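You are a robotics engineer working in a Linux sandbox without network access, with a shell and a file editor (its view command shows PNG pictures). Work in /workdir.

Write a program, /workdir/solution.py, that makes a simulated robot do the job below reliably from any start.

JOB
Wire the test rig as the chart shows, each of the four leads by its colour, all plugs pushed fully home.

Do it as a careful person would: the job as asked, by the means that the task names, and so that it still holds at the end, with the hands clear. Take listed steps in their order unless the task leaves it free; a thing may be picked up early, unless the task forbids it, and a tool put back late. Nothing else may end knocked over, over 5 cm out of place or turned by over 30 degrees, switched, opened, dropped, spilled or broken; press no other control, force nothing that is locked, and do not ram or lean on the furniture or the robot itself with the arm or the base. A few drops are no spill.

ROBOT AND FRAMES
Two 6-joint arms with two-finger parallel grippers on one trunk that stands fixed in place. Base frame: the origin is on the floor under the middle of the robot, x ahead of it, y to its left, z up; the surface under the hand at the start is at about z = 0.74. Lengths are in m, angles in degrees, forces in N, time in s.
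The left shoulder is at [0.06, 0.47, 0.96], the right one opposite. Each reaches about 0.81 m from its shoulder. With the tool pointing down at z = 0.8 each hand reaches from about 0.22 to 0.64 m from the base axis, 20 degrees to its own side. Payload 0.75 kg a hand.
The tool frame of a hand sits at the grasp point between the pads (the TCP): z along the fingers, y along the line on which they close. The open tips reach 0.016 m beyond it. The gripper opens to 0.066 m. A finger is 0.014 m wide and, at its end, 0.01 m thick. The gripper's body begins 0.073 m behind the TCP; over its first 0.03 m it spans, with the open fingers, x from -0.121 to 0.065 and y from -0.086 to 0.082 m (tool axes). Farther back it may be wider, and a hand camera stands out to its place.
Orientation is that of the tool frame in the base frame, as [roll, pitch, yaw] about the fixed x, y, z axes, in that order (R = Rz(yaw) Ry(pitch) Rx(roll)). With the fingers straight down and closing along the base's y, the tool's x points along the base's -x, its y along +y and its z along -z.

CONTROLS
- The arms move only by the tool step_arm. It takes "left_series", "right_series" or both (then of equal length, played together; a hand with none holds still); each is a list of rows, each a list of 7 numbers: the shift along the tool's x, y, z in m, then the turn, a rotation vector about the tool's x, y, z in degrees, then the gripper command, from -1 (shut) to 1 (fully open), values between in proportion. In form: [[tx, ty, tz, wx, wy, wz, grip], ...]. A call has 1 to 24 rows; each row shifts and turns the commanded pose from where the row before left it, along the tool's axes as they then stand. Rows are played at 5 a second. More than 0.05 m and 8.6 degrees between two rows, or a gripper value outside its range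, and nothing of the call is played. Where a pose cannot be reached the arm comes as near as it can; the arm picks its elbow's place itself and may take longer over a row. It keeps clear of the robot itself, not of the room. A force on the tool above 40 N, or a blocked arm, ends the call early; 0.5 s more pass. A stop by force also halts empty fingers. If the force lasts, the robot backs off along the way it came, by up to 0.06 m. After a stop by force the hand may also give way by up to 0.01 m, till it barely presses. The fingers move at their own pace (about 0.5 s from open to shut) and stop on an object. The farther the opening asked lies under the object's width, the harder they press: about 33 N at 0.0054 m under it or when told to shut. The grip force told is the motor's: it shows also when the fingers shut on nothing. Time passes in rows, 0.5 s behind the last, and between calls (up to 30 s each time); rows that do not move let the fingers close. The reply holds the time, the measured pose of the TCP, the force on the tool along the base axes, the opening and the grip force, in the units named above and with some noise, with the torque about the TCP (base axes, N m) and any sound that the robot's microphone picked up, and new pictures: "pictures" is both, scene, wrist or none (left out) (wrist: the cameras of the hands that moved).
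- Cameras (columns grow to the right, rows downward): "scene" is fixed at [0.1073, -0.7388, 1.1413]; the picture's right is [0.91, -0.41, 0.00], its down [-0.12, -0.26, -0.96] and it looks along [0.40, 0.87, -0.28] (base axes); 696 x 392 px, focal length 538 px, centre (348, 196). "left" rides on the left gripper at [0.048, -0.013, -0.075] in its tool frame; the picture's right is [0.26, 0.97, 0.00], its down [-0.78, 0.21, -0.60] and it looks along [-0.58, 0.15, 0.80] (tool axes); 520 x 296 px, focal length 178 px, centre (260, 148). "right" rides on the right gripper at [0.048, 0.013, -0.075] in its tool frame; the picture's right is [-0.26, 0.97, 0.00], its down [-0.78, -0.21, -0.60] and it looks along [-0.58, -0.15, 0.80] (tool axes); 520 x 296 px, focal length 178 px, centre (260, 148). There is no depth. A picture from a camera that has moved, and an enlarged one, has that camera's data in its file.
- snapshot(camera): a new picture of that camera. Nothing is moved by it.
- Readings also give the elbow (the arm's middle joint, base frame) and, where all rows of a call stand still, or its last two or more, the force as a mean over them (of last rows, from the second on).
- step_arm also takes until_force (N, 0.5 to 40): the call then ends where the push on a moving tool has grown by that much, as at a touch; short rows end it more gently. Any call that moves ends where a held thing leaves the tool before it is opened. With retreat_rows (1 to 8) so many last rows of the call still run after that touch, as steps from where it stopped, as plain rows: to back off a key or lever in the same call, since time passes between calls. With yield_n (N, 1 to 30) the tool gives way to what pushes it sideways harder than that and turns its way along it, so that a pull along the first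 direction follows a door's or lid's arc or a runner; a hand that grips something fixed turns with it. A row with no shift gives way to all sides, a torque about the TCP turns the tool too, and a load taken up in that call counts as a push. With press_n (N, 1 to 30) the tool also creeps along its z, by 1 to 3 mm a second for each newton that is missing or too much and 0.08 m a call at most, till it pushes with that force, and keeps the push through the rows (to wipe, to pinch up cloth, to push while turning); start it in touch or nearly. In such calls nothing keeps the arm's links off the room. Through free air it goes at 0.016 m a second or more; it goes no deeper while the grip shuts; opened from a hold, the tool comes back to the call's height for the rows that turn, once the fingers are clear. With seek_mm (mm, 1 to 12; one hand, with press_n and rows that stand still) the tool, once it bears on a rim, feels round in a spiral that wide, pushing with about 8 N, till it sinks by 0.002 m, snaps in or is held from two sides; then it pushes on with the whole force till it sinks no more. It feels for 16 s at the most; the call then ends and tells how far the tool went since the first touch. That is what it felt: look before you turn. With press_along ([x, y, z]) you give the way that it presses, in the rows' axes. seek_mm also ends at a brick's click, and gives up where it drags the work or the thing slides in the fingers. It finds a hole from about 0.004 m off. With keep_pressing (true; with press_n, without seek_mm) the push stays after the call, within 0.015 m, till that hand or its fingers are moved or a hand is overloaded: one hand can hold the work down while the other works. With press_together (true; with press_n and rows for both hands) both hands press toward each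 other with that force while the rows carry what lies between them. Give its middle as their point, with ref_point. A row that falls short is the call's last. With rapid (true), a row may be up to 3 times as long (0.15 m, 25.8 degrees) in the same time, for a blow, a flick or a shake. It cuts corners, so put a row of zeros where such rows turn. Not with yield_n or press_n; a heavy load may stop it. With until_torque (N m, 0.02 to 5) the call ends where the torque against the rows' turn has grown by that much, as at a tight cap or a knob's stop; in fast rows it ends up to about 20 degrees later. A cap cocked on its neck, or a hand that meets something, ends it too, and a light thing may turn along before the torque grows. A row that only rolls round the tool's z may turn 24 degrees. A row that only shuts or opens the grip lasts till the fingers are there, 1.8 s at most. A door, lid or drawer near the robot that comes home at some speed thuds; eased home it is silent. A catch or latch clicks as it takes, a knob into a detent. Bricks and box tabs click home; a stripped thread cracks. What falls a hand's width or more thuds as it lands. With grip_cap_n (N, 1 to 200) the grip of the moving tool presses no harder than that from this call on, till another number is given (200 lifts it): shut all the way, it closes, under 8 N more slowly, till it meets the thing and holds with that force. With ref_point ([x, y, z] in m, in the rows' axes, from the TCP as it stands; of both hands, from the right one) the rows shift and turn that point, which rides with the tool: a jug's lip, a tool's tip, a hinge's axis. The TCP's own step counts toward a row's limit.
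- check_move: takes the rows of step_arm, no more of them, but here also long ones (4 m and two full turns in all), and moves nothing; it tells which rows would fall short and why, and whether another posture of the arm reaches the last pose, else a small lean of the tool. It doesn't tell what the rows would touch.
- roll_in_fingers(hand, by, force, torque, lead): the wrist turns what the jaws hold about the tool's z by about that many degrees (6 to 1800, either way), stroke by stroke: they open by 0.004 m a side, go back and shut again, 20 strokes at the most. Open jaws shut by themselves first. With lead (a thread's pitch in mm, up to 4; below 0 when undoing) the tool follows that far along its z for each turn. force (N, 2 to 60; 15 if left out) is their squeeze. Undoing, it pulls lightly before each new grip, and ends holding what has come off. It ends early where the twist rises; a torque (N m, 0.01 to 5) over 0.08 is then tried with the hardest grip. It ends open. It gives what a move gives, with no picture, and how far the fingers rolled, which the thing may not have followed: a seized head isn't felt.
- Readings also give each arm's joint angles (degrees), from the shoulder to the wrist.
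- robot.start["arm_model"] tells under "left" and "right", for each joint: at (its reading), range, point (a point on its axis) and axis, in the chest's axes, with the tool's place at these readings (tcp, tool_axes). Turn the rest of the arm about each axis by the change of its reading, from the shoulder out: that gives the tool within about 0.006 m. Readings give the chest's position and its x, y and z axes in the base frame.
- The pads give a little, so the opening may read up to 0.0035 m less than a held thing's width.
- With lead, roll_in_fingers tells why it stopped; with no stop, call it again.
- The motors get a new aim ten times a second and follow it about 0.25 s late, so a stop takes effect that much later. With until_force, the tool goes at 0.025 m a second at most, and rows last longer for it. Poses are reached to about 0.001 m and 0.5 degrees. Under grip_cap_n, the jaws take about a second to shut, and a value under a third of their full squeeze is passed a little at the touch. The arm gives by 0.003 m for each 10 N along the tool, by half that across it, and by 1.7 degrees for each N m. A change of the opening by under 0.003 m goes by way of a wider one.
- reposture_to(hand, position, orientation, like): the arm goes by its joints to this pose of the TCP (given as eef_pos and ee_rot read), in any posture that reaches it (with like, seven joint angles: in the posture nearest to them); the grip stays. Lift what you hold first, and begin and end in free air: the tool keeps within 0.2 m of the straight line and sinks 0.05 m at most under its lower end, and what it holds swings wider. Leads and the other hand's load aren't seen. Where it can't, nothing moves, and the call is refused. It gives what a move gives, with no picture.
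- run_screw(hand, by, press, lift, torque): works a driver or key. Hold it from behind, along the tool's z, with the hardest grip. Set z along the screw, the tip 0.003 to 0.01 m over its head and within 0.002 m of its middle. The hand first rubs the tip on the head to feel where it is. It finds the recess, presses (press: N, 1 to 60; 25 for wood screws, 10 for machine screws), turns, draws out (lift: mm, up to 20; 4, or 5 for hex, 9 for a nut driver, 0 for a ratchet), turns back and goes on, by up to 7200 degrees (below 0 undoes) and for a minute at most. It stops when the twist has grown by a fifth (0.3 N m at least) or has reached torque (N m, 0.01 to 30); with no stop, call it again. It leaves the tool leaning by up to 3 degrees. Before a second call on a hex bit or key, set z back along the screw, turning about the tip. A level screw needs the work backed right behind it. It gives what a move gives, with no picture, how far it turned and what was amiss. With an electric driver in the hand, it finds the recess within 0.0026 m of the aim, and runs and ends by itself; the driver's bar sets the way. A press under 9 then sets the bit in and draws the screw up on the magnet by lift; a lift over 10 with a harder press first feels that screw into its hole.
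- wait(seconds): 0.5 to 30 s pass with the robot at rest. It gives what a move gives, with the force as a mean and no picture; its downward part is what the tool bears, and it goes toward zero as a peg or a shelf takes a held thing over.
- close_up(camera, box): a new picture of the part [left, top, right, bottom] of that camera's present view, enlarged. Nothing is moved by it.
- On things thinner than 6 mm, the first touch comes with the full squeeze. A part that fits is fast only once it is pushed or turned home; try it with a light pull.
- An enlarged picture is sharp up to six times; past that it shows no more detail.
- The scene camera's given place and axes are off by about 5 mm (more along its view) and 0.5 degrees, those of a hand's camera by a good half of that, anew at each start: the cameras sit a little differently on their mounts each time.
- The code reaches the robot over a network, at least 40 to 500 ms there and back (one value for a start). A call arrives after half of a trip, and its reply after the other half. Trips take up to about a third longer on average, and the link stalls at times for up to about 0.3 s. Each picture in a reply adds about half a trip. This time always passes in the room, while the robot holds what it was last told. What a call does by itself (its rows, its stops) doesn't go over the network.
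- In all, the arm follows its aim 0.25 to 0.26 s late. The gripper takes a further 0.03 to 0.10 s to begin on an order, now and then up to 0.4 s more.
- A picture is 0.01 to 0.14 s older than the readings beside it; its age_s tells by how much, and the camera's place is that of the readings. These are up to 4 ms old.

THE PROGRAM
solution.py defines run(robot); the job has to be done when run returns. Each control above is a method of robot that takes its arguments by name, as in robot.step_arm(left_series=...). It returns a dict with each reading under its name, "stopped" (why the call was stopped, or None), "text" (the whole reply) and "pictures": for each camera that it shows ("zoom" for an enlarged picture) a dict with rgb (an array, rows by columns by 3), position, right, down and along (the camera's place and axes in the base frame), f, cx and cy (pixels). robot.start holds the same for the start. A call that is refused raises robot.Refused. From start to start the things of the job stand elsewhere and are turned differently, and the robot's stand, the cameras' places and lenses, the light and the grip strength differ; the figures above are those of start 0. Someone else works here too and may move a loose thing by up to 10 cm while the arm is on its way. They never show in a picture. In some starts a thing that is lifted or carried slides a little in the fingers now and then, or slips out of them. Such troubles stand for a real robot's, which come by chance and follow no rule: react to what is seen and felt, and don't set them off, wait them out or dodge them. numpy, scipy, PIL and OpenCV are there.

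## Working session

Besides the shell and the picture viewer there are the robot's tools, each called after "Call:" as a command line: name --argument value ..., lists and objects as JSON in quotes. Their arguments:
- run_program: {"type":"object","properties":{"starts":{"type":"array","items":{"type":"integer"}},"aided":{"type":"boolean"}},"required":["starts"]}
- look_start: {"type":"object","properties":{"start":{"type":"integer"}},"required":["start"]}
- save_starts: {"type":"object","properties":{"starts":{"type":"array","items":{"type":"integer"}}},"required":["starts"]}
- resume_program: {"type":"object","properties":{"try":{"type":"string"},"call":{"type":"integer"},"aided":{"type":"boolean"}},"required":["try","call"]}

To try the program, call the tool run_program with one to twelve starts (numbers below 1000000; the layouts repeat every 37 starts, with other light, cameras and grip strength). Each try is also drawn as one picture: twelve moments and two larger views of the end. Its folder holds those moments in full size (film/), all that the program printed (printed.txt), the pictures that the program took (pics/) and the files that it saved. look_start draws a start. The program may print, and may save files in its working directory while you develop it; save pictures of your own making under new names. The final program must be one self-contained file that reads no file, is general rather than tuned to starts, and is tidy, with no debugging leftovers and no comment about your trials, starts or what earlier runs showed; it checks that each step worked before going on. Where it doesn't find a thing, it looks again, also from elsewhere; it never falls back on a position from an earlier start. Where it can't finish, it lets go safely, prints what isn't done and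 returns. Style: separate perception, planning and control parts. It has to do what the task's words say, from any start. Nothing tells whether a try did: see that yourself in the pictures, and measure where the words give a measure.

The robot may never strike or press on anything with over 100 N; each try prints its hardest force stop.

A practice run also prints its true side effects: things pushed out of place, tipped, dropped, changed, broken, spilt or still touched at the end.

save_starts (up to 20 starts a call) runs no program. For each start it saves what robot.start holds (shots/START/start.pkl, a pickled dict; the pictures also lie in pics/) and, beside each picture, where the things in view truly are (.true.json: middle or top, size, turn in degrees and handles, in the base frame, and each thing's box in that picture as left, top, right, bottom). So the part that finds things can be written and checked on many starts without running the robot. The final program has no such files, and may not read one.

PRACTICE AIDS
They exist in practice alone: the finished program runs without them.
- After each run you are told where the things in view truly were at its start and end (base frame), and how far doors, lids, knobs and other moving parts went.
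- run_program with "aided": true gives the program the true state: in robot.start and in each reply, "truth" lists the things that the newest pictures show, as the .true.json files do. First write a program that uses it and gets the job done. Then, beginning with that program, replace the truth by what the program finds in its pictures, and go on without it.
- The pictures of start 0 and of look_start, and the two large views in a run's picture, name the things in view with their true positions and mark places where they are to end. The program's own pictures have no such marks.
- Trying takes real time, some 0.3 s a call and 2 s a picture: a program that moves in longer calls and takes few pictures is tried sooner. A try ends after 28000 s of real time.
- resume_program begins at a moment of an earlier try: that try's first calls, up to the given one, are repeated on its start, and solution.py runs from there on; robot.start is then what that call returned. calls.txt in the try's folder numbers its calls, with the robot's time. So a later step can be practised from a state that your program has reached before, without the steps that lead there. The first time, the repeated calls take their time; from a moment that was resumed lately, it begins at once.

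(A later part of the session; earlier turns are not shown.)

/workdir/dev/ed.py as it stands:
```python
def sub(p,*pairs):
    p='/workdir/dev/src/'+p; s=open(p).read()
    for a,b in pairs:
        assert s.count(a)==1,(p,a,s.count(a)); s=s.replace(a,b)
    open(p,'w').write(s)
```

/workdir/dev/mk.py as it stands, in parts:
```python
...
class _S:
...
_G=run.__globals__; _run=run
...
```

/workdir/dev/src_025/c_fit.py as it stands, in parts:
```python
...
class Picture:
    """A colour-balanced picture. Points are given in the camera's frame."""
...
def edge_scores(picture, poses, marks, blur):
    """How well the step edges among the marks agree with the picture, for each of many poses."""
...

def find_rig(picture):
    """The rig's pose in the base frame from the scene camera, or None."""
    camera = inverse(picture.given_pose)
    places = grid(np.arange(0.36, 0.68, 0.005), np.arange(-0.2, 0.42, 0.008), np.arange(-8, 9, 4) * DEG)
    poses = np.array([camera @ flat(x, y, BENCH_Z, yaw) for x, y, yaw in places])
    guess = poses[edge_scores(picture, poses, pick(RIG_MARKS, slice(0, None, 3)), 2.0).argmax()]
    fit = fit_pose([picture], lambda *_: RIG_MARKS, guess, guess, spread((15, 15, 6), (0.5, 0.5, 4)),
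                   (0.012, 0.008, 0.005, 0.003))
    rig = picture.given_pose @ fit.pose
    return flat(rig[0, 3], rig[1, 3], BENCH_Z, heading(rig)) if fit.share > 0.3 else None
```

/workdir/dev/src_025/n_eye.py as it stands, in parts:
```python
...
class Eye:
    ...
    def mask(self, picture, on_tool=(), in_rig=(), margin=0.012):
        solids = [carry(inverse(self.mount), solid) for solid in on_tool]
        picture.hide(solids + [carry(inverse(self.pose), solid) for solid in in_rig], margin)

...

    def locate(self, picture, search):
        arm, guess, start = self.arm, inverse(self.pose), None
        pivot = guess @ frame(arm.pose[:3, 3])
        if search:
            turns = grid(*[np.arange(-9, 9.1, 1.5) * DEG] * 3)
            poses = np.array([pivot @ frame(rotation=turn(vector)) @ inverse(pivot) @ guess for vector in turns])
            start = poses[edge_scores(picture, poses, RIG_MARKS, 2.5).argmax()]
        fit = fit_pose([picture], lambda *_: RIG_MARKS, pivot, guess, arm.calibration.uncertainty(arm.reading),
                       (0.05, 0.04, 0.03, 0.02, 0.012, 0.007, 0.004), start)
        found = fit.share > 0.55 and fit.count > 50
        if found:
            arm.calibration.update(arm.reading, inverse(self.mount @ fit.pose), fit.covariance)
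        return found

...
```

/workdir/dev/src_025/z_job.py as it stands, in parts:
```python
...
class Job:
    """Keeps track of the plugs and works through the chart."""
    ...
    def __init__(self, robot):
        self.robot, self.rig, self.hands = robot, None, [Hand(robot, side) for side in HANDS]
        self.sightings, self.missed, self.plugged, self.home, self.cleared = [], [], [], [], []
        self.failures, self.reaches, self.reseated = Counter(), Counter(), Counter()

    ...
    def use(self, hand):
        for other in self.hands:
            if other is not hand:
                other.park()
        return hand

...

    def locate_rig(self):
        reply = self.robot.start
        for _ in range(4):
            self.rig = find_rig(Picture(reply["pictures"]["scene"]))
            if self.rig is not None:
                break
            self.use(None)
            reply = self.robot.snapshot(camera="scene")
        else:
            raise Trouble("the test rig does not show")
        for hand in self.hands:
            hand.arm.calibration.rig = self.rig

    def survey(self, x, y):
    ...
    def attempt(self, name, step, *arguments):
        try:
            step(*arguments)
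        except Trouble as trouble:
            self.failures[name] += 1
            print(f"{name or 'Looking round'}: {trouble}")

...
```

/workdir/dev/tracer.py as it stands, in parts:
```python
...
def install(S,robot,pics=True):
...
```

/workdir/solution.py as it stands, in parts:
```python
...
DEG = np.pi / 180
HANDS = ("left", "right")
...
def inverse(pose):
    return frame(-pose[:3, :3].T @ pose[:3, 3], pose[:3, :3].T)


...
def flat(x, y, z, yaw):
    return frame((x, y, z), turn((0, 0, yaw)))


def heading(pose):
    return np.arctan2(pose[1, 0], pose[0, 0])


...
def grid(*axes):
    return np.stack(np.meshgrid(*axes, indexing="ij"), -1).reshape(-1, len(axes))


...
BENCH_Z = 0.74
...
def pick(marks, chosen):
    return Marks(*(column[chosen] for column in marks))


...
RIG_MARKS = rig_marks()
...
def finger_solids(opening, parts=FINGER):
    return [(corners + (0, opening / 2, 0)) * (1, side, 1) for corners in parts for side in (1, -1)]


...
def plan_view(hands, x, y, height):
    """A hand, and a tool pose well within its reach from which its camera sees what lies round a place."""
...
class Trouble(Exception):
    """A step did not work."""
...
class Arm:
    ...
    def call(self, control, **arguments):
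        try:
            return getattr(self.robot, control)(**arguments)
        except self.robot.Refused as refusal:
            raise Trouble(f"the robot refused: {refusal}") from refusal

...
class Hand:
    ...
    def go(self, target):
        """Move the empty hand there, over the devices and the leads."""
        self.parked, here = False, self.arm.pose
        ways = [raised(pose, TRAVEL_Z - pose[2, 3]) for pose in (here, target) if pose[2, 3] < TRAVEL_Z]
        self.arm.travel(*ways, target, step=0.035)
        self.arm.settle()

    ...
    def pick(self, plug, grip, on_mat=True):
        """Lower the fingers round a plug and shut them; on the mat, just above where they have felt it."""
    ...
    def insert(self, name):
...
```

Call:
run_program --starts '[27,28,29,31,33,34,35,36,44,69,54,46]'

```text
start 27: the program ran to its end; ended at 579 s after 472 calls; force stops 0; side effects: none; picture: runs/025_start27/film.png
truly, at the start (base frame, m): red test lead middle [0.353, 0.33, 0.743]; red banana plug middle [0.467, 0.322, 0.745], turned -110.0 degrees; red banana plug middle [0.444, 0.262, 0.745], turned -110.0 degrees; black test lead middle [0.414, 0.277, 0.743]; black banana plug middle [0.528, 0.274, 0.745], turned -108.0 degrees; black banana plug middle [0.508, 0.213, 0.745], turned -108.0 degrees; white test lead middle [0.355, 0.179, 0.742]; white wide plug middle [0.463, 0.154, 0.744], turned -120.0 degrees; white narrow plug middle [0.431, 0.099, 0.743], turned -120.0 degrees; orange test lead middle [0.377, -0.108, 0.742]; orange wide plug middle [0.479, -0.062, 0.744], turned -82.0 degrees; orange narrow plug middle [0.487, -0.126, 0.743], turned -82.0 degrees; black contact bar middle [0.485, 0.54, 0.751], turned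 -90.0 degrees; yellow torch module middle [0.55, 0.54, 0.751], turned -90.0 degrees; green charger board middle [0.485, 0.61, 0.755], turned -90.0 degrees; blue charge display middle [0.55, 0.6, 0.75], turned -90.0 degrees
truly, at the end (base frame, m): red test lead middle [0.439, 0.265, 0.761]; red banana plug middle [0.544, 0.325, 0.78], turned -90.0 degrees; red banana plug middle [0.544, 0.204, 0.78], turned -90.0 degrees; black test lead middle [0.439, 0.224, 0.761]; black banana plug middle [0.544, 0.285, 0.78], turned -90.0 degrees; black banana plug middle [0.544, 0.164, 0.78], turned -90.0 degrees; white test lead middle [0.439, 0.076, 0.761]; white wide plug middle [0.543, 0.12, 0.78], turned -90.0 degrees; white narrow plug middle [0.542, 0.034, 0.779], turned -90.0 degrees; orange test lead middle [0.44, -0.06, 0.76]; orange wide plug middle [0.543, -0.006, 0.78], turned -90.0 degrees; orange narrow plug middle [0.542, -0.115, 0.778], turned -90.0 degrees; pocketed screen frame middle [0.471, -0.428, 0.754], turned -90.0 degrees; small mid-frame middle [0.471, -0.336, 0.754], turned -90.0 degrees; black contact bar middle [0.485, 0.54, 0.751], turned -90.0 degrees; green charger board middle [0.485, 0.61, 0.755], turned -90.0 degrees
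DC SUPPLY +: the plug is not in the fingers
BOOT JIG -: the plug is not where it was seen
BOOT JIG -: the plug is not where it was seen
All eight plugs are home.

start 28: the program ran to its end; ended at 478 s after 393 calls; force stops 0; side effects: none; picture: runs/025_start28/film.png
truly, at the start (base frame, m): red test lead middle [0.321, 0.269, 0.743]; red banana plug middle [0.423, 0.319, 0.745], turned -80.0 degrees; red banana plug middle [0.434, 0.256, 0.745], turned -80.0 degrees; black test lead middle [0.331, 0.093, 0.743]; black banana plug middle [0.442, 0.12, 0.745], turned -93.0 degrees; black banana plug middle [0.439, 0.056, 0.745], turned -93.0 degrees; white test lead middle [0.301, -0.073, 0.742]; white wide plug middle [0.39, -0.007, 0.744], turned -70.0 degrees; white narrow plug middle [0.41, -0.067, 0.743], turned -73.0 degrees; orange test lead middle [0.283, -0.135, 0.744]; orange wide plug middle [0.393, -0.116, 0.744], turned -95.0 degrees; orange narrow plug middle [0.383, -0.179, 0.743], turned -97.0 degrees
truly, at the end (base frame, m): red test lead middle [0.389, 0.214, 0.761]; red banana plug middle [0.494, 0.275, 0.78], turned -90.0 degrees; red banana plug middle [0.494, 0.154, 0.78], turned -90.0 degrees; black test lead middle [0.388, 0.176, 0.762]; black banana plug middle [0.494, 0.235, 0.78], turned -90.0 degrees; black banana plug middle [0.494, 0.114, 0.78], turned -90.0 degrees; white test lead middle [0.389, 0.028, 0.761]; white wide plug middle [0.492, 0.07, 0.78], turned -90.0 degrees; white narrow plug middle [0.492, -0.015, 0.779], turned -90.0 degrees; orange test lead middle [0.39, -0.111, 0.762]; orange wide plug middle [0.493, -0.055, 0.78], turned -90.0 degrees; orange narrow plug middle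 [0.492, -0.165, 0.78], turned -90.0 degrees; small mid-frame middle [0.421, -0.386, 0.754], turned -90.0 degrees; pocketed screen frame middle [0.421, -0.478, 0.754], turned -90.0 degrees; yellow-banded battery middle [0.567, -0.386, 0.753], turned -90.0 degrees; blue back cover middle [0.571, -0.478, 0.755], turned -90.0 degrees
All eight plugs are home.

start 29: the program ran to its end; ended at 562 s after 375 calls; force stops 1, the hardest at 40 N; side effects: none; picture: runs/025_start29/film.png
truly, at the start (base frame, m): red test lead middle [0.388, 0.398, 0.743]; red banana plug middle [0.499, 0.372, 0.745], turned -120.0 degrees; red banana plug middle [0.467, 0.316, 0.745], turned -120.0 degrees; black test lead middle [0.351, 0.162, 0.743]; black banana plug middle [0.46, 0.196, 0.745], turned -89.0 degrees; black banana plug middle [0.461, 0.132, 0.745], turned -89.0 degrees; white test lead middle [0.356, 0.068, 0.742]; white wide plug middle [0.463, 0.097, 0.744], turned -91.0 degrees; white narrow plug middle [0.461, 0.033, 0.743], turned -91.0 degrees; orange test lead middle [0.393, -0.107, 0.742]; orange wide plug middle [0.48, -0.037, 0.744], turned -68.0 degrees; orange narrow plug middle [0.504, -0.097, 0.743], turned -68.0 degrees; black contact bar middle [0.485, 0.54, 0.751], turned -90.0 degrees; small mid-frame middle [0.471, -0.336, 0.754], turned -90.0 degrees; yellow torch module middle [0.55, 0.54, 0.751], turned -90.0 degrees; green charger board middle [0.485, 0.61, 0.755], turned -90.0 degrees
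truly, at the end (base frame, m): red test lead middle [0.438, 0.264, 0.762]; red banana plug middle [0.544, 0.325, 0.78], turned -90.0 degrees; red banana plug middle [0.544, 0.204, 0.78], turned -90.0 degrees; black test lead middle [0.439, 0.226, 0.761]; black banana plug middle [0.544, 0.285, 0.78], turned -90.0 degrees; black banana plug middle [0.544, 0.164, 0.78], turned -90.0 degrees; white test lead middle [0.439, 0.075, 0.759]; white wide plug middle [0.542, 0.12, 0.779], turned -90.0 degrees; white narrow plug middle [0.542, 0.034, 0.779], turned -90.0 degrees; orange test lead middle [0.439, -0.061, 0.76]; orange wide plug middle [0.543, -0.005, 0.78], turned -90.0 degrees; orange narrow plug middle [0.542, -0.115, 0.779], turned -90.0 degrees; pocketed screen frame middle [0.471, -0.428, 0.754], turned -90.0 degrees; small mid-frame middle [0.471, -0.336, 0.754], turned -90.0 degrees; black contact bar middle [0.485, 0.54, 0.751], turned -90.0 degrees; green charger board middle [0.485, 0.61, 0.755], turned -90.0 degrees
All eight plugs are home.

start 31: the program ran to its end; ended at 513 s after 430 calls; force stops 0; side effects: none; picture: runs/025_start31/film.png
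truly, at the start (base frame, m): red test lead middle [0.319, 0.226, 0.743]; red banana plug middle [0.429, 0.196, 0.745], turned -122.0 degrees; red banana plug middle [0.396, 0.142, 0.745], turned -122.0 degrees; black test lead middle [0.272, -0.06, 0.743]; black banana plug middle [0.337, 0.034, 0.745], turned -51.0 degrees; black banana plug middle [0.377, -0.015, 0.745], turned -51.0 degrees; white test lead middle [0.302, -0.148, 0.742]; white wide plug middle [0.38, -0.07, 0.744], turned -62.0 degrees; white narrow plug middle [0.41, -0.126, 0.743], turned -62.0 degrees; orange test lead middle [0.211, -0.244, 0.742]; orange wide plug middle [0.314, -0.201, 0.744], turned -84.0 degrees; orange narrow plug middle [0.32, -0.265, 0.743], turned -84.0 degrees; black contact bar middle [0.385, 0.39, 0.751], turned -90.0 degrees; yellow torch module middle [0.45, 0.39, 0.751], turned -90.0 degrees; wiring chart middle [0.719, -0.043, 0.873], turned -89.0 degrees; green charger board middle [0.385, 0.46, 0.755], turned -90.0 degrees
truly, at the end (base frame, m): red test lead middle [0.339, 0.116, 0.762]; red banana plug middle [0.444, 0.175, 0.78], turned -90.0 degrees; red banana plug middle [0.444, 0.054, 0.78], turned -90.0 degrees; black test lead middle [0.339, 0.072, 0.761]; black banana plug middle [0.444, 0.135, 0.78], turned -90.0 degrees; black banana plug middle [0.444, 0.014, 0.78], turned -90.0 degrees; white test lead middle [0.339, -0.075, 0.761]; white wide plug middle [0.443, -0.03, 0.78], turned -90.0 degrees; white narrow plug middle [0.442, -0.116, 0.78], turned -90.0 degrees; orange test lead middle [0.34, -0.211, 0.762]; orange wide plug middle [0.443, -0.156, 0.78], turned -90.0 degrees; orange narrow plug middle [0.442, -0.265, 0.78], turned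 -90.0 degrees; small mid-frame middle [0.371, -0.486, 0.754], turned -90.0 degrees; green charger board middle [0.385, 0.46, 0.755], turned -90.0 degrees; black contact bar middle [0.385, 0.39, 0.751], turned -90.0 degrees; yellow torch module middle [0.45, 0.39, 0.751], turned -90.0 degrees
All eight plugs are home.

start 33: the program ran to its end; ended at 543 s after 391 calls; force stops 0; side effects: none; picture: runs/025_start33/film.png
truly, at the start (base frame, m): red test lead middle [0.359, 0.267, 0.743]; red banana plug middle [0.446, 0.341, 0.745], turned -66.0 degrees; red banana plug middle [0.472, 0.283, 0.745], turned -66.0 degrees; black test lead middle [0.304, 0.138, 0.743]; black banana plug middle [0.418, 0.142, 0.745], turned -104.0 degrees; black banana plug middle [0.402, 0.08, 0.745], turned -104.0 degrees; white test lead middle [0.34, -0.027, 0.742]; white wide plug middle [0.445, 0.008, 0.744], turned -89.0 degrees; white narrow plug middle [0.446, -0.056, 0.743], turned -89.0 degrees; orange test lead middle [0.303, -0.215, 0.742]; orange wide plug middle [0.369, -0.126, 0.744], turned -53.0 degrees; orange narrow plug middle [0.407, -0.177, 0.743], turned -53.0 degrees; small mid-frame middle [0.421, -0.386, 0.754], turned -90.0 degrees; wiring chart middle [0.763, -0.042, 0.873], turned -93.0 degrees; yellow-banded battery middle [0.567, -0.386, 0.753], turned -90.0 degrees
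truly, at the end (base frame, m): red test lead middle [0.389, 0.213, 0.762]; red banana plug middle [0.494, 0.275, 0.78], turned -90.0 degrees; red banana plug middle [0.495, 0.154, 0.78], turned -90.0 degrees; black test lead middle [0.389, 0.175, 0.761]; black banana plug middle [0.494, 0.235, 0.78], turned -90.0 degrees; black banana plug middle [0.494, 0.114, 0.78], turned -90.0 degrees; white test lead middle [0.389, 0.028, 0.761]; white wide plug middle [0.492, 0.07, 0.78], turned -90.0 degrees; white narrow plug middle [0.492, -0.016, 0.78], turned -90.0 degrees; orange test lead middle [0.39, -0.111, 0.763]; orange wide plug middle [0.492, -0.056, 0.78], turned -90.0 degrees; orange narrow plug middle [0.492, -0.165, 0.78], turned -90.0 degrees; small mid-frame middle [0.421, -0.386, 0.754], turned -90.0 degrees; pocketed screen frame middle [0.421, -0.478, 0.754], turned -90.0 degrees; yellow-banded battery middle [0.567, -0.386, 0.753], turned -90.0 degrees; blue back cover middle [0.571, -0.478, 0.755], turned -90.0 degrees
All eight plugs are home.

start 34: the program ran to its end; ended at 479 s after 385 calls; force stops 0; side effects: none; picture: runs/025_start34/film.png
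truly, at the start (base frame, m): red test lead middle [0.339, 0.235, 0.743]; red banana plug middle [0.434, 0.296, 0.745], turned -74.0 degrees; red banana plug middle [0.454, 0.236, 0.745], turned -76.0 degrees; black test lead middle [0.296, 0.194, 0.744]; black banana plug middle [0.407, 0.19, 0.745], turned -109.0 degrees; black banana plug middle [0.39, 0.118, 0.745], turned -118.0 degrees; white test lead middle [0.313, -0.087, 0.742]; white wide plug middle [0.398, -0.016, 0.744], turned -67.0 degrees; white narrow plug middle [0.423, -0.075, 0.743], turned -67.0 degrees; orange test lead middle [0.261, -0.128, 0.744]; orange wide plug middle [0.37, -0.131, 0.745], turned -109.0 degrees; orange narrow plug middle [0.353, -0.194, 0.743], turned -111.0 degrees
truly, at the end (base frame, m): red test lead middle [0.389, 0.216, 0.762]; red banana plug middle [0.494, 0.275, 0.78], turned -90.0 degrees; red banana plug middle [0.494, 0.154, 0.78], turned -90.0 degrees; black test lead middle [0.389, 0.172, 0.761]; black banana plug middle [0.494, 0.235, 0.78], turned -90.0 degrees; black banana plug middle [0.494, 0.114, 0.78], turned -90.0 degrees; white test lead middle [0.389, 0.028, 0.762]; white wide plug middle [0.492, 0.07, 0.78], turned -90.0 degrees; white narrow plug middle [0.492, -0.016, 0.78], turned -90.0 degrees; orange test lead middle [0.39, -0.111, 0.762]; orange wide plug middle [0.493, -0.055, 0.78], turned -90.0 degrees; orange narrow plug middle [0.492, -0.165, 0.78], turned -90.0 degrees; small mid-frame middle [0.421, -0.386, 0.754], turned -90.0 degrees; pocketed screen frame middle [0.421, -0.478, 0.754], turned -90.0 degrees; yellow-banded battery middle [0.567, -0.386, 0.753], turned -90.0 degrees; blue back cover middle [0.571, -0.478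, 0.755], turned -90.0 degrees
METER IN: the plug has slid too far in the fingers
All eight plugs are home.

start 35: the program ran to its end; ended at 657 s after 449 calls; force stops 1, the hardest at 40 N; side effects: none; picture: runs/025_start35/film.png
truly, at the start (base frame, m): red test lead middle [0.277, 0.291, 0.743]; red banana plug middle [0.383, 0.25, 0.745], turned -127.0 degrees; red banana plug middle [0.345, 0.199, 0.745], turned -127.0 degrees; black test lead middle [0.347, 0.18, 0.744]; black banana plug middle [0.453, 0.216, 0.745], turned -87.0 degrees; black banana plug middle [0.456, 0.152, 0.745], turned -87.0 degrees; white test lead middle [0.26, 0.047, 0.742]; white wide plug middle [0.36, 0.094, 0.744], turned -82.0 degrees; white narrow plug middle [0.369, 0.03, 0.743], turned -82.0 degrees; orange test lead middle [0.3, -0.165, 0.742]; orange wide plug middle [0.407, -0.136, 0.744], turned -91.0 degrees; orange narrow plug middle [0.406, -0.2, 0.743], turned -91.0 degrees; small mid-frame middle [0.421, -0.386, 0.754], turned -90.0 degrees; yellow-banded battery middle [0.567, -0.386, 0.753], turned -90.0 degrees; pocketed screen frame middle [0.421, -0.478, 0.754], turned -90.0 degrees; wiring chart middle [0.754, -0.03, 0.873], turned -96.0 degrees
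truly, at the end (base frame, m): red test lead middle [0.389, 0.218, 0.761]; red banana plug middle [0.494, 0.275, 0.78], turned -90.0 degrees; red banana plug middle [0.494, 0.155, 0.78], turned -91.0 degrees; black test lead middle [0.389, 0.174, 0.763]; black banana plug middle [0.494, 0.235, 0.78], turned -90.0 degrees; black banana plug middle [0.494, 0.114, 0.78], turned -90.0 degrees; white test lead middle [0.389, 0.025, 0.76]; white wide plug middle [0.492, 0.07, 0.779], turned -90.0 degrees; white narrow plug middle [0.492, -0.016, 0.78], turned -90.0 degrees; orange test lead middle [0.39, -0.109, 0.761]; orange wide plug middle [0.493, -0.056, 0.78], turned -90.0 degrees; orange narrow plug middle [0.492, -0.165, 0.779], turned -90.0 degrees; small mid-frame middle [0.421, -0.386, 0.754], turned -90.0 degrees; pocketed screen frame middle [0.421, -0.478, 0.754], turned -90.0 degrees; black contact bar middle [0.435, 0.49, 0.751], turned -90.0 degrees; green charger board middle [0.435, 0.56, 0.755], turned -90.0 degrees
DC SUPPLY +: the fingers came down on something
All eight plugs are home.

start 36: the program ran to its end; ended at 442 s after 393 calls; force stops 0; side effects: none; picture: runs/025_start36/film.png
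truly, at the start (base frame, m): red test lead middle [0.24, 0.159, 0.743]; red banana plug middle [0.354, 0.165, 0.745], turned -103.0 degrees; red banana plug middle [0.339, 0.103, 0.745], turned -104.0 degrees; black test lead middle [0.332, 0.111, 0.743]; black banana plug middle [0.447, 0.109, 0.745], turned -108.0 degrees; black banana plug middle [0.428, 0.047, 0.745], turned -108.0 degrees; white test lead middle [0.31, -0.032, 0.742]; white wide plug middle [0.42, -0.02, 0.744], turned -100.0 degrees; white narrow plug middle [0.408, -0.083, 0.743], turned -100.0 degrees; orange test lead middle [0.218, -0.154, 0.742]; orange wide plug middle [0.304, -0.088, 0.744], turned -70.0 degrees; orange narrow plug middle [0.328, -0.138, 0.743], turned -65.0 degrees; black contact bar middle [0.435, 0.49, 0.751], turned -90.0 degrees; small mid-frame middle [0.421, -0.386, 0.754], turned -90.0 degrees; green charger board middle [0.435, 0.56, 0.755], turned -90.0 degrees
truly, at the end (base frame, m): red test lead middle [0.389, 0.215, 0.761]; red banana plug middle [0.494, 0.275, 0.78], turned -90.0 degrees; red banana plug middle [0.494, 0.154, 0.78], turned -90.0 degrees; black test lead middle [0.389, 0.176, 0.762]; black banana plug middle [0.494, 0.235, 0.78], turned -90.0 degrees; black banana plug middle [0.494, 0.114, 0.78], turned -90.0 degrees; white test lead middle [0.389, 0.028, 0.761]; white wide plug middle [0.493, 0.07, 0.78], turned -90.0 degrees; white narrow plug middle [0.492, -0.016, 0.779], turned -90.0 degrees; orange test lead middle [0.389, -0.112, 0.761]; orange wide plug middle [0.493, -0.056, 0.78], turned -90.0 degrees; orange narrow plug middle [0.492, -0.165, 0.779], turned -90.0 degrees; small mid-frame middle [0.421, -0.386, 0.754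], turned -90.0 degrees; pocketed screen frame middle [0.421, -0.478, 0.754], turned -90.0 degrees; yellow-banded battery middle [0.567, -0.386, 0.753], turned -90.0 degrees; blue back cover middle [0.571, -0.478, 0.755], turned -90.0 degrees
All eight plugs are home.

start 44: the program ran to its end; ended at 491 s after 389 calls; force stops 0; side effects: none; picture: runs/025_start44/film.png
truly, at the start (base frame, m): red test lead middle [0.367, 0.419, 0.743]; red banana plug middle [0.48, 0.403, 0.745], turned -114.0 degrees; red banana plug middle [0.454, 0.345, 0.745], turned -114.0 degrees; black test lead middle [0.352, 0.256, 0.743]; black banana plug middle [0.466, 0.271, 0.745], turned -99.0 degrees; black banana plug middle [0.456, 0.208, 0.745], turned -99.0 degrees; white test lead middle [0.375, -0.012, 0.745]; white wide plug middle [0.471, 0.041, 0.744], turned -78.0 degrees; white narrow plug middle [0.484, -0.021, 0.743], turned -78.0 degrees; orange test lead middle [0.254, 0.042, 0.742]; orange wide plug middle [0.365, 0.03, 0.744], turned -113.0 degrees; orange narrow plug middle [0.34, -0.029, 0.743], turned -113.0 degrees; small mid-frame middle [0.421, -0.336, 0.754], turned -90.0 degrees
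truly, at the end (base frame, m): red test lead middle [0.389, 0.263, 0.762]; red banana plug middle [0.494, 0.325, 0.78], turned -90.0 degrees; red banana plug middle [0.494, 0.204, 0.78], turned -90.0 degrees; black test lead middle [0.389, 0.224, 0.761]; black banana plug middle [0.494, 0.285, 0.78], turned -90.0 degrees; black banana plug middle [0.494, 0.164, 0.78], turned -90.0 degrees; white test lead middle [0.39, 0.079, 0.762]; white wide plug middle [0.492, 0.12, 0.78], turned -90.0 degrees; white narrow plug middle [0.492, 0.034, 0.779], turned -90.0 degrees; orange test lead middle [0.39, -0.061, 0.762]; orange wide plug middle [0.493, -0.006, 0.78], turned -90.0 degrees; orange narrow plug middle [0.492, -0.115, 0.78], turned -90.0 degrees; pocketed screen frame middle [0.421, -0.428, 0.754], turned -90.0 degrees; small mid-frame middle [0.421, -0.336, 0.754], turned -90.0 degrees; black contact bar middle [0.435, 0.54, 0.751], turned -90.0 degrees; yellow torch module middle [0.5, 0.54, 0.751], turned -90.0 degrees
METER IN: the plug has slid too far in the fingers
All eight plugs are home.

start 69: the program ran to its end; ended at 552 s after 388 calls; force stops 1, the hardest at 40 N; side effects: none; picture: runs/025_start69/film.png
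truly, at the start (base frame, m): red test lead middle [0.322, 0.31, 0.743]; red banana plug middle [0.42, 0.367, 0.745], turned -76.0 degrees; red banana plug middle [0.436, 0.305, 0.745], turned -76.0 degrees; black test lead middle [0.367, 0.167, 0.743]; black banana plug middle [0.464, 0.217, 0.745], turned -78.0 degrees; black banana plug middle [0.486, 0.161, 0.745], turned -82.0 degrees; white test lead middle [0.347, 0.037, 0.742]; white wide plug middle [0.428, 0.093, 0.744], turned -77.0 degrees; white narrow plug middle [0.465, 0.048, 0.743], turned -76.0 degrees; orange test lead middle [0.394, -0.116, 0.742]; orange wide plug middle [0.47, -0.035, 0.744], turned -60.0 degrees; orange narrow plug middle [0.502, -0.091, 0.743], turned -60.0 degrees; small mid-frame middle [0.471, -0.286, 0.754], turned -90.0 degrees; green charger board middle [0.485, 0.66, 0.755], turned -90.0 degrees; yellow-banded battery middle [0.617, -0.286, 0.753], turned -90.0 degrees; pocketed screen frame middle [0.471, -0.378, 0.754], turned -90.0 degrees
truly, at the end (base frame, m): red test lead middle [0.439, 0.314, 0.761]; red banana plug middle [0.544, 0.375, 0.78], turned -90.0 degrees; red banana plug middle [0.545, 0.254, 0.78], turned -90.0 degrees; black test lead middle [0.439, 0.275, 0.762]; black banana plug middle [0.544, 0.335, 0.78], turned -90.0 degrees; black banana plug middle [0.544, 0.214, 0.78], turned -90.0 degrees; white test lead middle [0.439, 0.129, 0.761]; white wide plug middle [0.543, 0.17, 0.78], turned -90.0 degrees; white narrow plug middle [0.542, 0.084, 0.78], turned -90.0 degrees; orange test lead middle [0.44, -0.011, 0.762]; orange wide plug middle [0.543, 0.044, 0.78], turned -90.0 degrees; orange narrow plug middle [0.542, -0.065, 0.78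], turned -90.0 degrees; pocketed screen frame middle [0.471, -0.378, 0.754], turned -90.0 degrees; small mid-frame middle [0.471, -0.286, 0.754], turned -90.0 degrees; blue back cover middle [0.621, -0.378, 0.755], turned -90.0 degrees; yellow-banded battery middle [0.617, -0.286, 0.753], turned -90.0 degrees
All eight plugs are home.

start 54: the program ran to its end; ended at 487 s after 394 calls; force stops 0; side effects: none; picture: runs/025_start54/film.png
truly, at the start (base frame, m): red test lead middle [0.248, 0.142, 0.743]; red banana plug middle [0.359, 0.171, 0.745], turned -91.0 degrees; red banana plug middle [0.357, 0.107, 0.745], turned -91.0 degrees; black test lead middle [0.351, 0.121, 0.743]; black banana plug middle [0.437, 0.203, 0.745], turned -73.0 degrees; black banana plug middle [0.456, 0.142, 0.745], turned -73.0 degrees; white test lead middle [0.344, -0.064, 0.742]; white wide plug middle [0.429, 0.009, 0.744], turned -66.0 degrees; white narrow plug middle [0.454, -0.05, 0.743], turned -66.0 degrees; orange test lead middle [0.369, -0.219, 0.742]; orange wide plug middle [0.461, -0.157, 0.744], turned -73.0 degrees; orange narrow plug middle [0.48, -0.218, 0.743], turned -73.0 degrees; black contact bar middle [0.435, 0.49, 0.751], turned -90.0 degrees; yellow torch module middle [0.5, 0.49, 0.751], turned -90.0 degrees; green charger board middle [0.435, 0.56, 0.755], turned -90.0 degrees
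truly, at the end (base frame, m): red test lead middle [0.389, 0.217, 0.761]; red banana plug middle [0.494, 0.275, 0.78], turned -90.0 degrees; red banana plug middle [0.494, 0.154, 0.78], turned -90.0 degrees; black test lead middle [0.392, 0.159, 0.761]; black banana plug middle [0.494, 0.235, 0.78], turned -90.0 degrees; black banana plug middle [0.494, 0.114, 0.78], turned -90.0 degrees; white test lead middle [0.389, 0.028, 0.762]; white wide plug middle [0.493, 0.07, 0.78], turned -90.0 degrees; white narrow plug middle [0.492, -0.015, 0.78], turned -90.0 degrees; orange test lead middle [0.39, -0.109, 0.762]; orange wide plug middle [0.493, -0.055, 0.78], turned -90.0 degrees; orange narrow plug middle [0.492, -0.165, 0.78], turned -90.0 degrees; small mid-frame middle [0.421, -0.386, 0.754], turned -90.0 degrees; pocketed screen frame middle [0.421, -0.478, 0.754], turned -90.0 degrees; yellow-banded battery middle [0.567, -0.386, 0.753], turned -90.0 degrees; blue back cover middle [0.571, -0.478, 0.755], turned -90.0 degrees
All eight plugs are home.

start 46: the program ran to its end; ended at 486 s after 416 calls; force stops 0; side effects: none; picture: runs/025_start46/film.png
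truly, at the start (base frame, m): red test lead middle [0.359, 0.241, 0.743]; red banana plug middle [0.438, 0.324, 0.745], turned -60.0 degrees; red banana plug middle [0.47, 0.268, 0.745], turned -60.0 degrees; black test lead middle [0.309, 0.043, 0.743]; black banana plug middle [0.392, 0.119, 0.745], turned -64.0 degrees; black banana plug middle [0.423, 0.066, 0.745], turned -66.0 degrees; white test lead middle [0.288, -0.028, 0.744]; white wide plug middle [0.4, -0.056, 0.744], turned -115.0 degrees; white narrow plug middle [0.374, -0.065, 0.743], turned -94.0 degrees; orange test lead middle [0.37, -0.17, 0.742]; orange wide plug middle [0.48, -0.178, 0.744], turned -111.0 degrees; orange narrow plug middle [0.457, -0.238, 0.743], turned -111.0 degrees
truly, at the end (base frame, m): red test lead middle [0.389, 0.212, 0.761]; red banana plug middle [0.494, 0.275, 0.78], turned -90.0 degrees; red banana plug middle [0.495, 0.154, 0.78], turned -90.0 degrees; black test lead middle [0.389, 0.175, 0.761]; black banana plug middle [0.494, 0.235, 0.78], turned -90.0 degrees; black banana plug middle [0.494, 0.114, 0.78], turned -90.0 degrees; white test lead middle [0.436, 0.078, 0.777]; white wide plug middle [0.493, 0.07, 0.78], turned -90.0 degrees; white narrow plug middle [0.492, -0.016, 0.78], turned -91.0 degrees; orange test lead middle [0.39, -0.11, 0.762]; orange wide plug middle [0.493, -0.056, 0.78], turned -90.0 degrees; orange narrow plug middle [0.492, -0.165, 0.78], turned -90.0 degrees; small mid-frame middle [0.421, -0.386, 0.754], turned -90.0 degrees; pocketed screen frame middle [0.421, -0.478, 0.754], turned -90.0 degrees; yellow-banded battery middle [0.567, -0.386, 0.753], turned -90.0 degrees; blue back cover middle [0.571, -0.478, 0.755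], turned -90.0 degrees
DC SUPPLY USB: the fingers came down on something
DC SUPPLY USB: the plug has slid too far in the fingers
All eight plugs are home.
```

View /workdir/runs/025_start46/film.png

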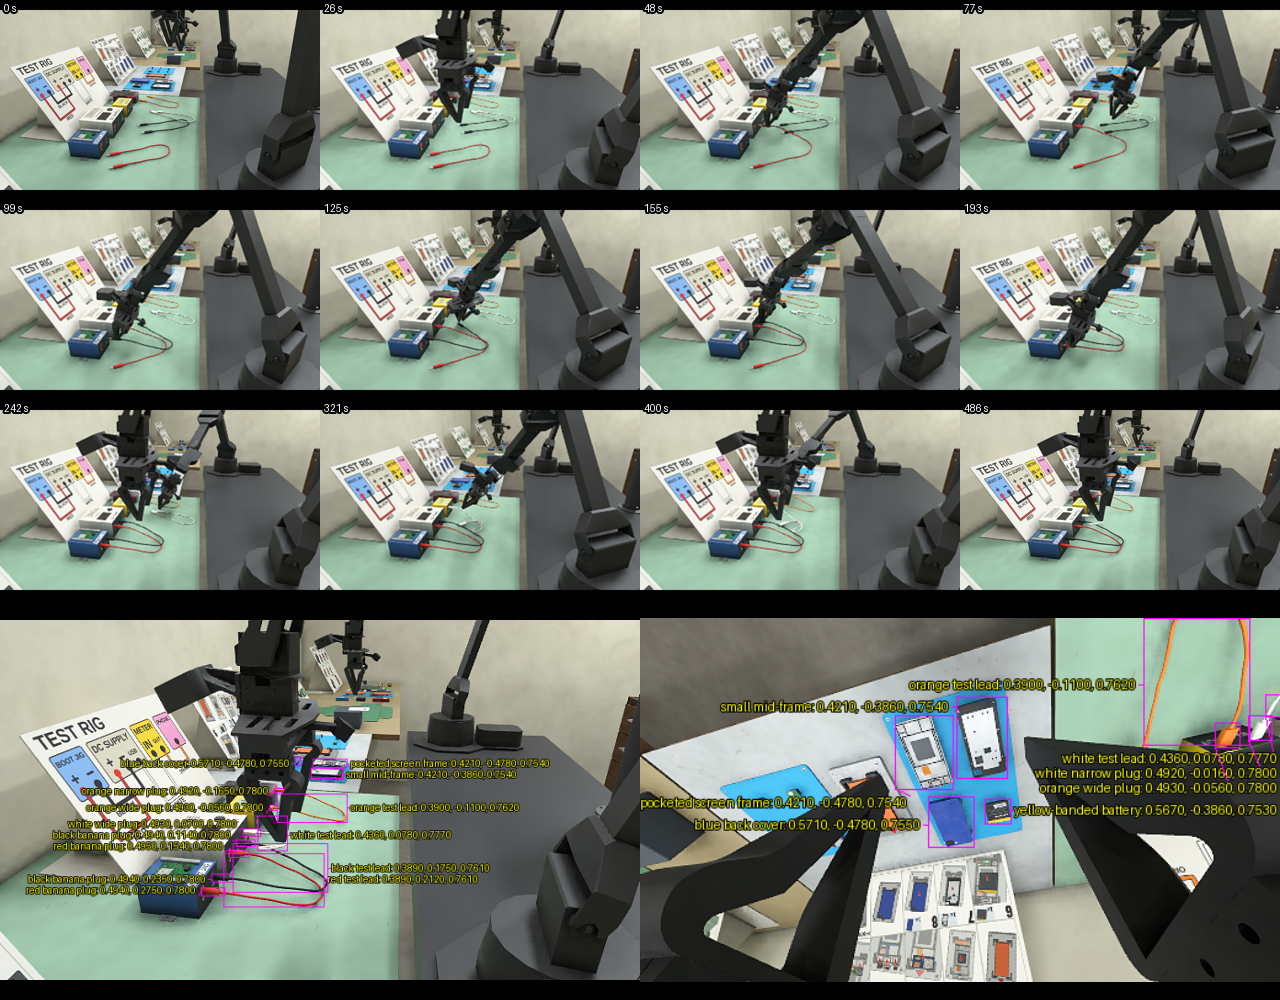

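```bash
cd /workdir; for s in 27 28 29 31 33 34 35 36 44 69 54 46; do echo "== $s"; grep -h '= gaps\|!!\|> unhook\|> drag\|> lay_down\|reseat\|draw_back' runs/025_start$s/trace.txt | cut -c1-170; done
```

```text
== 27
c292 !! pick the plug is not in the fingers
c302 !! look_closer the plug is not where it was seen
c352 !! look_closer the plug is not where it was seen
c373 > drag left (-111.0,127.2,2.2 y4 p-0.0 r0)
c431 = gaps -> {'BOOT JIG +': 0.4, 'BOOT JIG -': 0.3}
c434 = gaps -> {'DC SUPPLY +': 0.1, 'DC SUPPLY -': 0.1, 'DC SUPPLY USB': -0.4}
c437 = gaps -> {'METER IN': 0.3, 'METER OUT': -0.4}
c441 = gaps -> {'PHONE PORT': 1.1}
c441 > reseat . PHONE PORT 0.0011
c461 = gaps -> {'BOOT JIG +': 0.3, 'BOOT JIG -': 0.2}
c464 = gaps -> {'DC SUPPLY +': 0.2, 'DC SUPPLY -': 0.1, 'DC SUPPLY USB': -0.3}
c467 = gaps -> {'METER IN': 0.3, 'METER OUT': -0.4}
c471 = gaps -> {'PHONE PORT': 0.5}
== 28
c153 > lay_down left (-70.0,-90.0,4.0 y0 p-0.0 r0)
c382 = gaps -> {'BOOT JIG +': 0.5, 'BOOT JIG -': 0.4}
c385 = gaps -> {'DC SUPPLY +': 0.3, 'DC SUPPLY -': 0.2, 'DC SUPPLY USB': -0.2}
c389 = gaps -> {'METER IN': 0.1, 'METER OUT': -0.2}
c392 = gaps -> {'PHONE PORT': -0.0}
== 29
c364 = gaps -> {'BOOT JIG +': 0.5, 'BOOT JIG -': 0.3}
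c367 = gaps -> {'DC SUPPLY +': 0.3, 'DC SUPPLY -': 0.1, 'DC SUPPLY USB': 0.9}
c370 = gaps -> {'METER IN': 0.3, 'METER OUT': -0.5}
c374 = gaps -> {'PHONE PORT': 0.8}
== 31
c114 > lay_down left (-70.0,95.0,4.7 y0 p-0.0 r0)
c345 > draw_back left DC SUPPLY +
c419 = gaps -> {'BOOT JIG +': 0.4, 'BOOT JIG -': 0.3}
c422 = gaps -> {'DC SUPPLY +': 0.0, 'DC SUPPLY -': -0.0, 'DC SUPPLY USB': -0.3}
c426 = gaps -> {'METER IN': -0.2, 'METER OUT': -0.2}
c429 = gaps -> {'PHONE PORT': -0.5}
== 33
c51 > draw_back right PHONE PORT
c380 = gaps -> {'BOOT JIG +': 0.8, 'BOOT JIG -': 0.1}
c383 = gaps -> {'DC SUPPLY +': -0.0, 'DC SUPPLY -': -0.2, 'DC SUPPLY USB': -0.2}
c387 = gaps -> {'METER IN': -0.0, 'METER OUT': -0.3}
c390 = gaps -> {'PHONE PORT': -0.1}
== 34
c194 !! insert the plug has slid too far in the fingers
c194 > draw_back right METER IN
c195 > lay_down right (-70.0,-126.0,3.3 y0 p-0.0 r0)
c374 = gaps -> {'BOOT JIG +': 0.2, 'BOOT JIG -': 0.0}
c377 = gaps -> {'DC SUPPLY +': 0.3, 'DC SUPPLY -': -0.2, 'DC SUPPLY USB': -0.2}
c381 = gaps -> {'METER IN': -0.5, 'METER OUT': -0.5}
c384 = gaps -> {'PHONE PORT': -0.1}
== 35
c142 > draw_back right PHONE PORT
c166 > draw_back right PHONE PORT
c328 !! pick the fingers came down on something
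c411 > draw_back left DC SUPPLY +
c438 = gaps -> {'BOOT JIG +': -0.0, 'BOOT JIG -': 0.0}
c441 = gaps -> {'DC SUPPLY +': 0.4, 'DC SUPPLY -': 0.0, 'DC SUPPLY USB': 0.4}
c445 = gaps -> {'METER IN': 0.1, 'METER OUT': -0.2}
c448 = gaps -> {'PHONE PORT': 0.1}
== 36
c309 > draw_back right METER IN
c382 = gaps -> {'BOOT JIG +': 0.1, 'BOOT JIG -': 0.1}
c385 = gaps -> {'DC SUPPLY +': -0.1, 'DC SUPPLY -': 0.3, 'DC SUPPLY USB': -0.3}
c389 = gaps -> {'METER IN': 0.0, 'METER OUT': -0.3}
c392 = gaps -> {'PHONE PORT': 0.3}
== 44
c233 !! insert the plug has slid too far in the fingers
c233 > draw_back left METER IN
c234 > lay_down left (-70.0,-86.0,3.3 y0 p-0.0 r0)
c378 = gaps -> {'BOOT JIG +': 0.4, 'BOOT JIG -': 0.1}
c381 = gaps -> {'DC SUPPLY +': 0.2, 'DC SUPPLY -': -0.1, 'DC SUPPLY USB': -0.0}
c384 = gaps -> {'METER IN': 0.1, 'METER OUT': -0.5}
c388 = gaps -> {'PHONE PORT': -0.3}
== 69
c279 > lay_down right (-70.0,-166.0,4.0 y0 p-0.0 r0)
c377 = gaps -> {'BOOT JIG +': 0.3, 'BOOT JIG -': -0.1}
c380 = gaps -> {'DC SUPPLY +': -0.1, 'DC SUPPLY -': 0.2, 'DC SUPPLY USB': -0.3}
c383 = gaps -> {'METER IN': -0.3, 'METER OUT': -0.5}
c387 = gaps -> {'PHONE PORT': 0.1}
== 54
c29 > unhook left [., ., ., .]
c284 > unhook left [., ., ., ., ., ., ., ., ., .]
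c285 > lay_down left (-110.0,44.0,4.7 y0 p-0.0 r0)
c383 = gaps -> {'BOOT JIG +': -0.0, 'BOOT JIG -': -0.3}
c386 = gaps -> {'DC SUPPLY +': -0.1, 'DC SUPPLY -': -0.2, 'DC SUPPLY USB': -0.2}
c390 = gaps -> {'METER IN': -0.4, 'METER OUT': -0.4}
c393 = gaps -> {'PHONE PORT': -0.4}
== 46
c190 !! pick the fingers came down on something
c254 !! insert the plug has slid too far in the fingers
c254 > draw_back left DC SUPPLY USB
c255 > lay_down left (-70.0,-40.0,4.0 y0 p-0.0 r0)
c405 = gaps -> {'BOOT JIG +': 0.5, 'BOOT JIG -': -0.0}
c408 = gaps -> {'DC SUPPLY +': -0.0, 'DC SUPPLY -': 0.1, 'DC SUPPLY USB': -0.4}
c412 = gaps -> {'METER IN': -0.1, 'METER OUT': -0.3}
c415 = gaps -> {'PHONE PORT': -0.3}
```

```bash
cd /workdir; ls runs/025_start46/pics | tail -12; python - <<'EOF'
import glob,cv2,numpy as np
fs=sorted(glob.glob('/workdir/runs/025_start46/pics/*.png'))[-8:]
ims=[cv2.resize(cv2.imread(f)[::-1,::-1],(520,296)) for f in fs]
cv2.imwrite('/workdir/view/g.png',np.vstack([np.hstack(ims[i:i+2]) for i in range(0,8,2)]))
EOF
```

```text
452_left.json
452_left.png
453_zoom.json
453_zoom.png
456_right.json
456_right.png
457_zoom.json
457_zoom.png
459_right.json
459_right.png
460_zoom.json
460_zoom.png
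```

View /workdir/view/g.png

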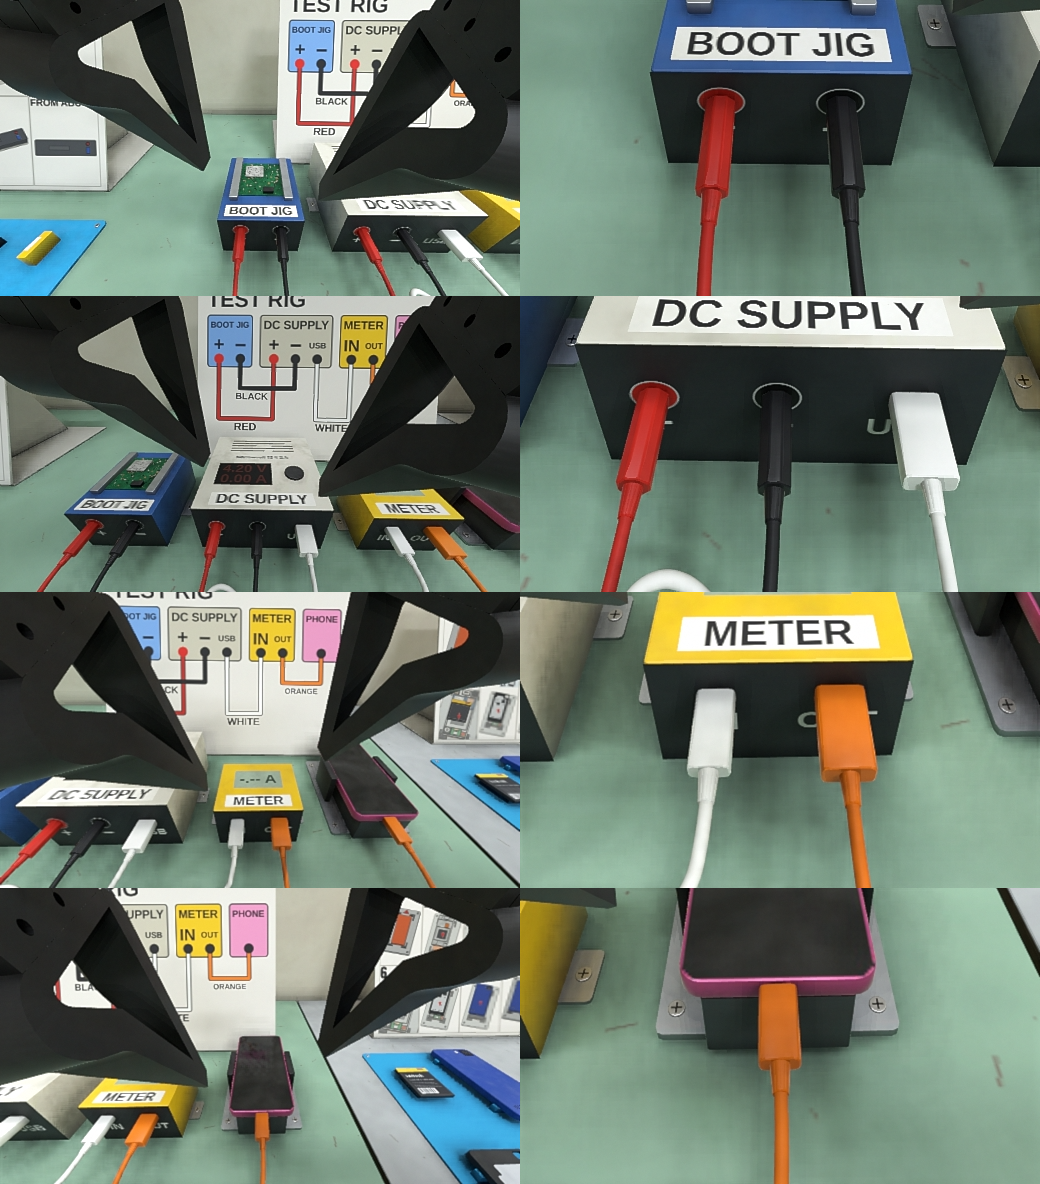

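```bash
cd /workdir/dev; cat > /tmp/e2.py <<'EOF'
import sys; sys.path.insert(0,'/workdir/dev')
from ed import sub
sub('c_fit.py',
('''def find_rig(picture):
    """The rig's pose in the base frame from the scene camera, or None."""
    camera = inverse(picture.given_pose)
    places = grid(np.arange(0.36, 0.68, 0.005), np.arange(-0.2, 0.42, 0.008), np.arange(-8, 9, 4) * DEG)
    poses = np.array([camera @ flat(x, y, BENCH_Z, yaw) for x, y, yaw in places])
    guess = poses[edge_scores(picture, poses, pick(RIG_MARKS, slice(0, None, 3)), 2.0).argmax()]
    fit =''','''def guess_rig(picture):
    """The pose on the bench, in the base frame, at which the rig agrees best with a picture."""
    places = grid(np.arange(0.36, 0.68, 0.005), np.arange(-0.2, 0.42, 0.008), np.arange(-8, 9, 4) * DEG)
    poses = np.array([flat(x, y, BENCH_Z, yaw) for x, y, yaw in places])
    scores = edge_scores(picture, inverse(picture.given_pose) @ poses, pick(RIG_MARKS, slice(0, None, 3)), 2.0)
    return poses[scores.argmax()]


def find_rig(picture):
    """The rig's pose in the base frame from the scene camera, or None."""
    guess = inverse(picture.given_pose) @ guess_rig(picture)
    fit ='''))
sub('n_eye.py',
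('''    def locate(self, picture, search):
''','''    def search_rig(self):
        """The rig's pose in the base frame, with nothing known of it before; or None."""
        calibration = self.arm.calibration
        picture = Picture(self.arm.call("snapshot", camera=self.arm.side)["pictures"][self.arm.side])
        self.mask(picture, finger_solids(self.arm.opening))
        before, calibration.rig = calibration.rig, guess_rig(picture)
        if self.locate(picture, True):
            return calibration.rig
        calibration.rig = before
        return None

    def locate(self, picture, search):
'''))
sub('z_job.py',
('''    def locate_rig(self):
        reply = self.robot.start
        for _ in range(4):
            self.rig = find_rig(Picture(reply["pictures"]["scene"]))
            if self.rig is not None:
                break
            self.use(None)
            reply = self.robot.snapshot(camera="scene")
        else:
            raise Trouble("the test rig does not show")
        for hand in self.hands:
            hand.arm.calibration.rig = self.rig
''','''    def looks_for_rig(self):
        """Findings of the rig: from the scene camera, again with the hands out of its way, then from each hand."""
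        yield find_rig(Picture(self.robot.start["pictures"]["scene"]))
        self.use(None)
        for _ in range(2):
            yield find_rig(Picture(self.robot.snapshot(camera="scene")["pictures"]["scene"]))
        for y, hand in product((0.05, -0.05, 0.15), self.hands):
            self.use(hand).go(plan_view([hand], 0.44, y, 0.22).pose)
            yield hand.eye.search_rig()

    def locate_rig(self):
        rig = next((rig for rig in self.looks_for_rig() if rig is not None), None)
        if rig is None:
            raise Trouble("the test rig does not show")
        for hand in self.hands:
            hand.arm.calibration.rig = rig
'''),
("self.robot, self.rig, self.hands = robot, None, [Hand(robot, side) for side in HANDS]","self.robot, self.hands = robot, [Hand(robot, side) for side in HANDS]"))
EOF
python /tmp/e2.py; grep -n "self\.rig\b" src/z_job.py; python mk.py; cat >> ../solution.py <<'EOF'

def run(robot):
    robot=_t.kit.Log(robot); _t.install(_S(),robot)
    true=find_rig(Picture(robot.start["pictures"]["scene"]))
    _G['find_rig']=lambda p: None
    job=Job(robot); job.locate_rig(); r=job.hands[0].arm.calibration.rig
    print('scene',true[:2,3].round(3),round(heading(true)/DEG,1),'hand',r[:2,3].round(3),round(heading(r)/DEG,1),'calls',robot.n)
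    for place in job.FIRST_VIEWS: job.attempt(None,job.survey,*place)
    print([h.eye.located for h in job.hands],len(job.seen))
EOF
```

```text
(no output)
```

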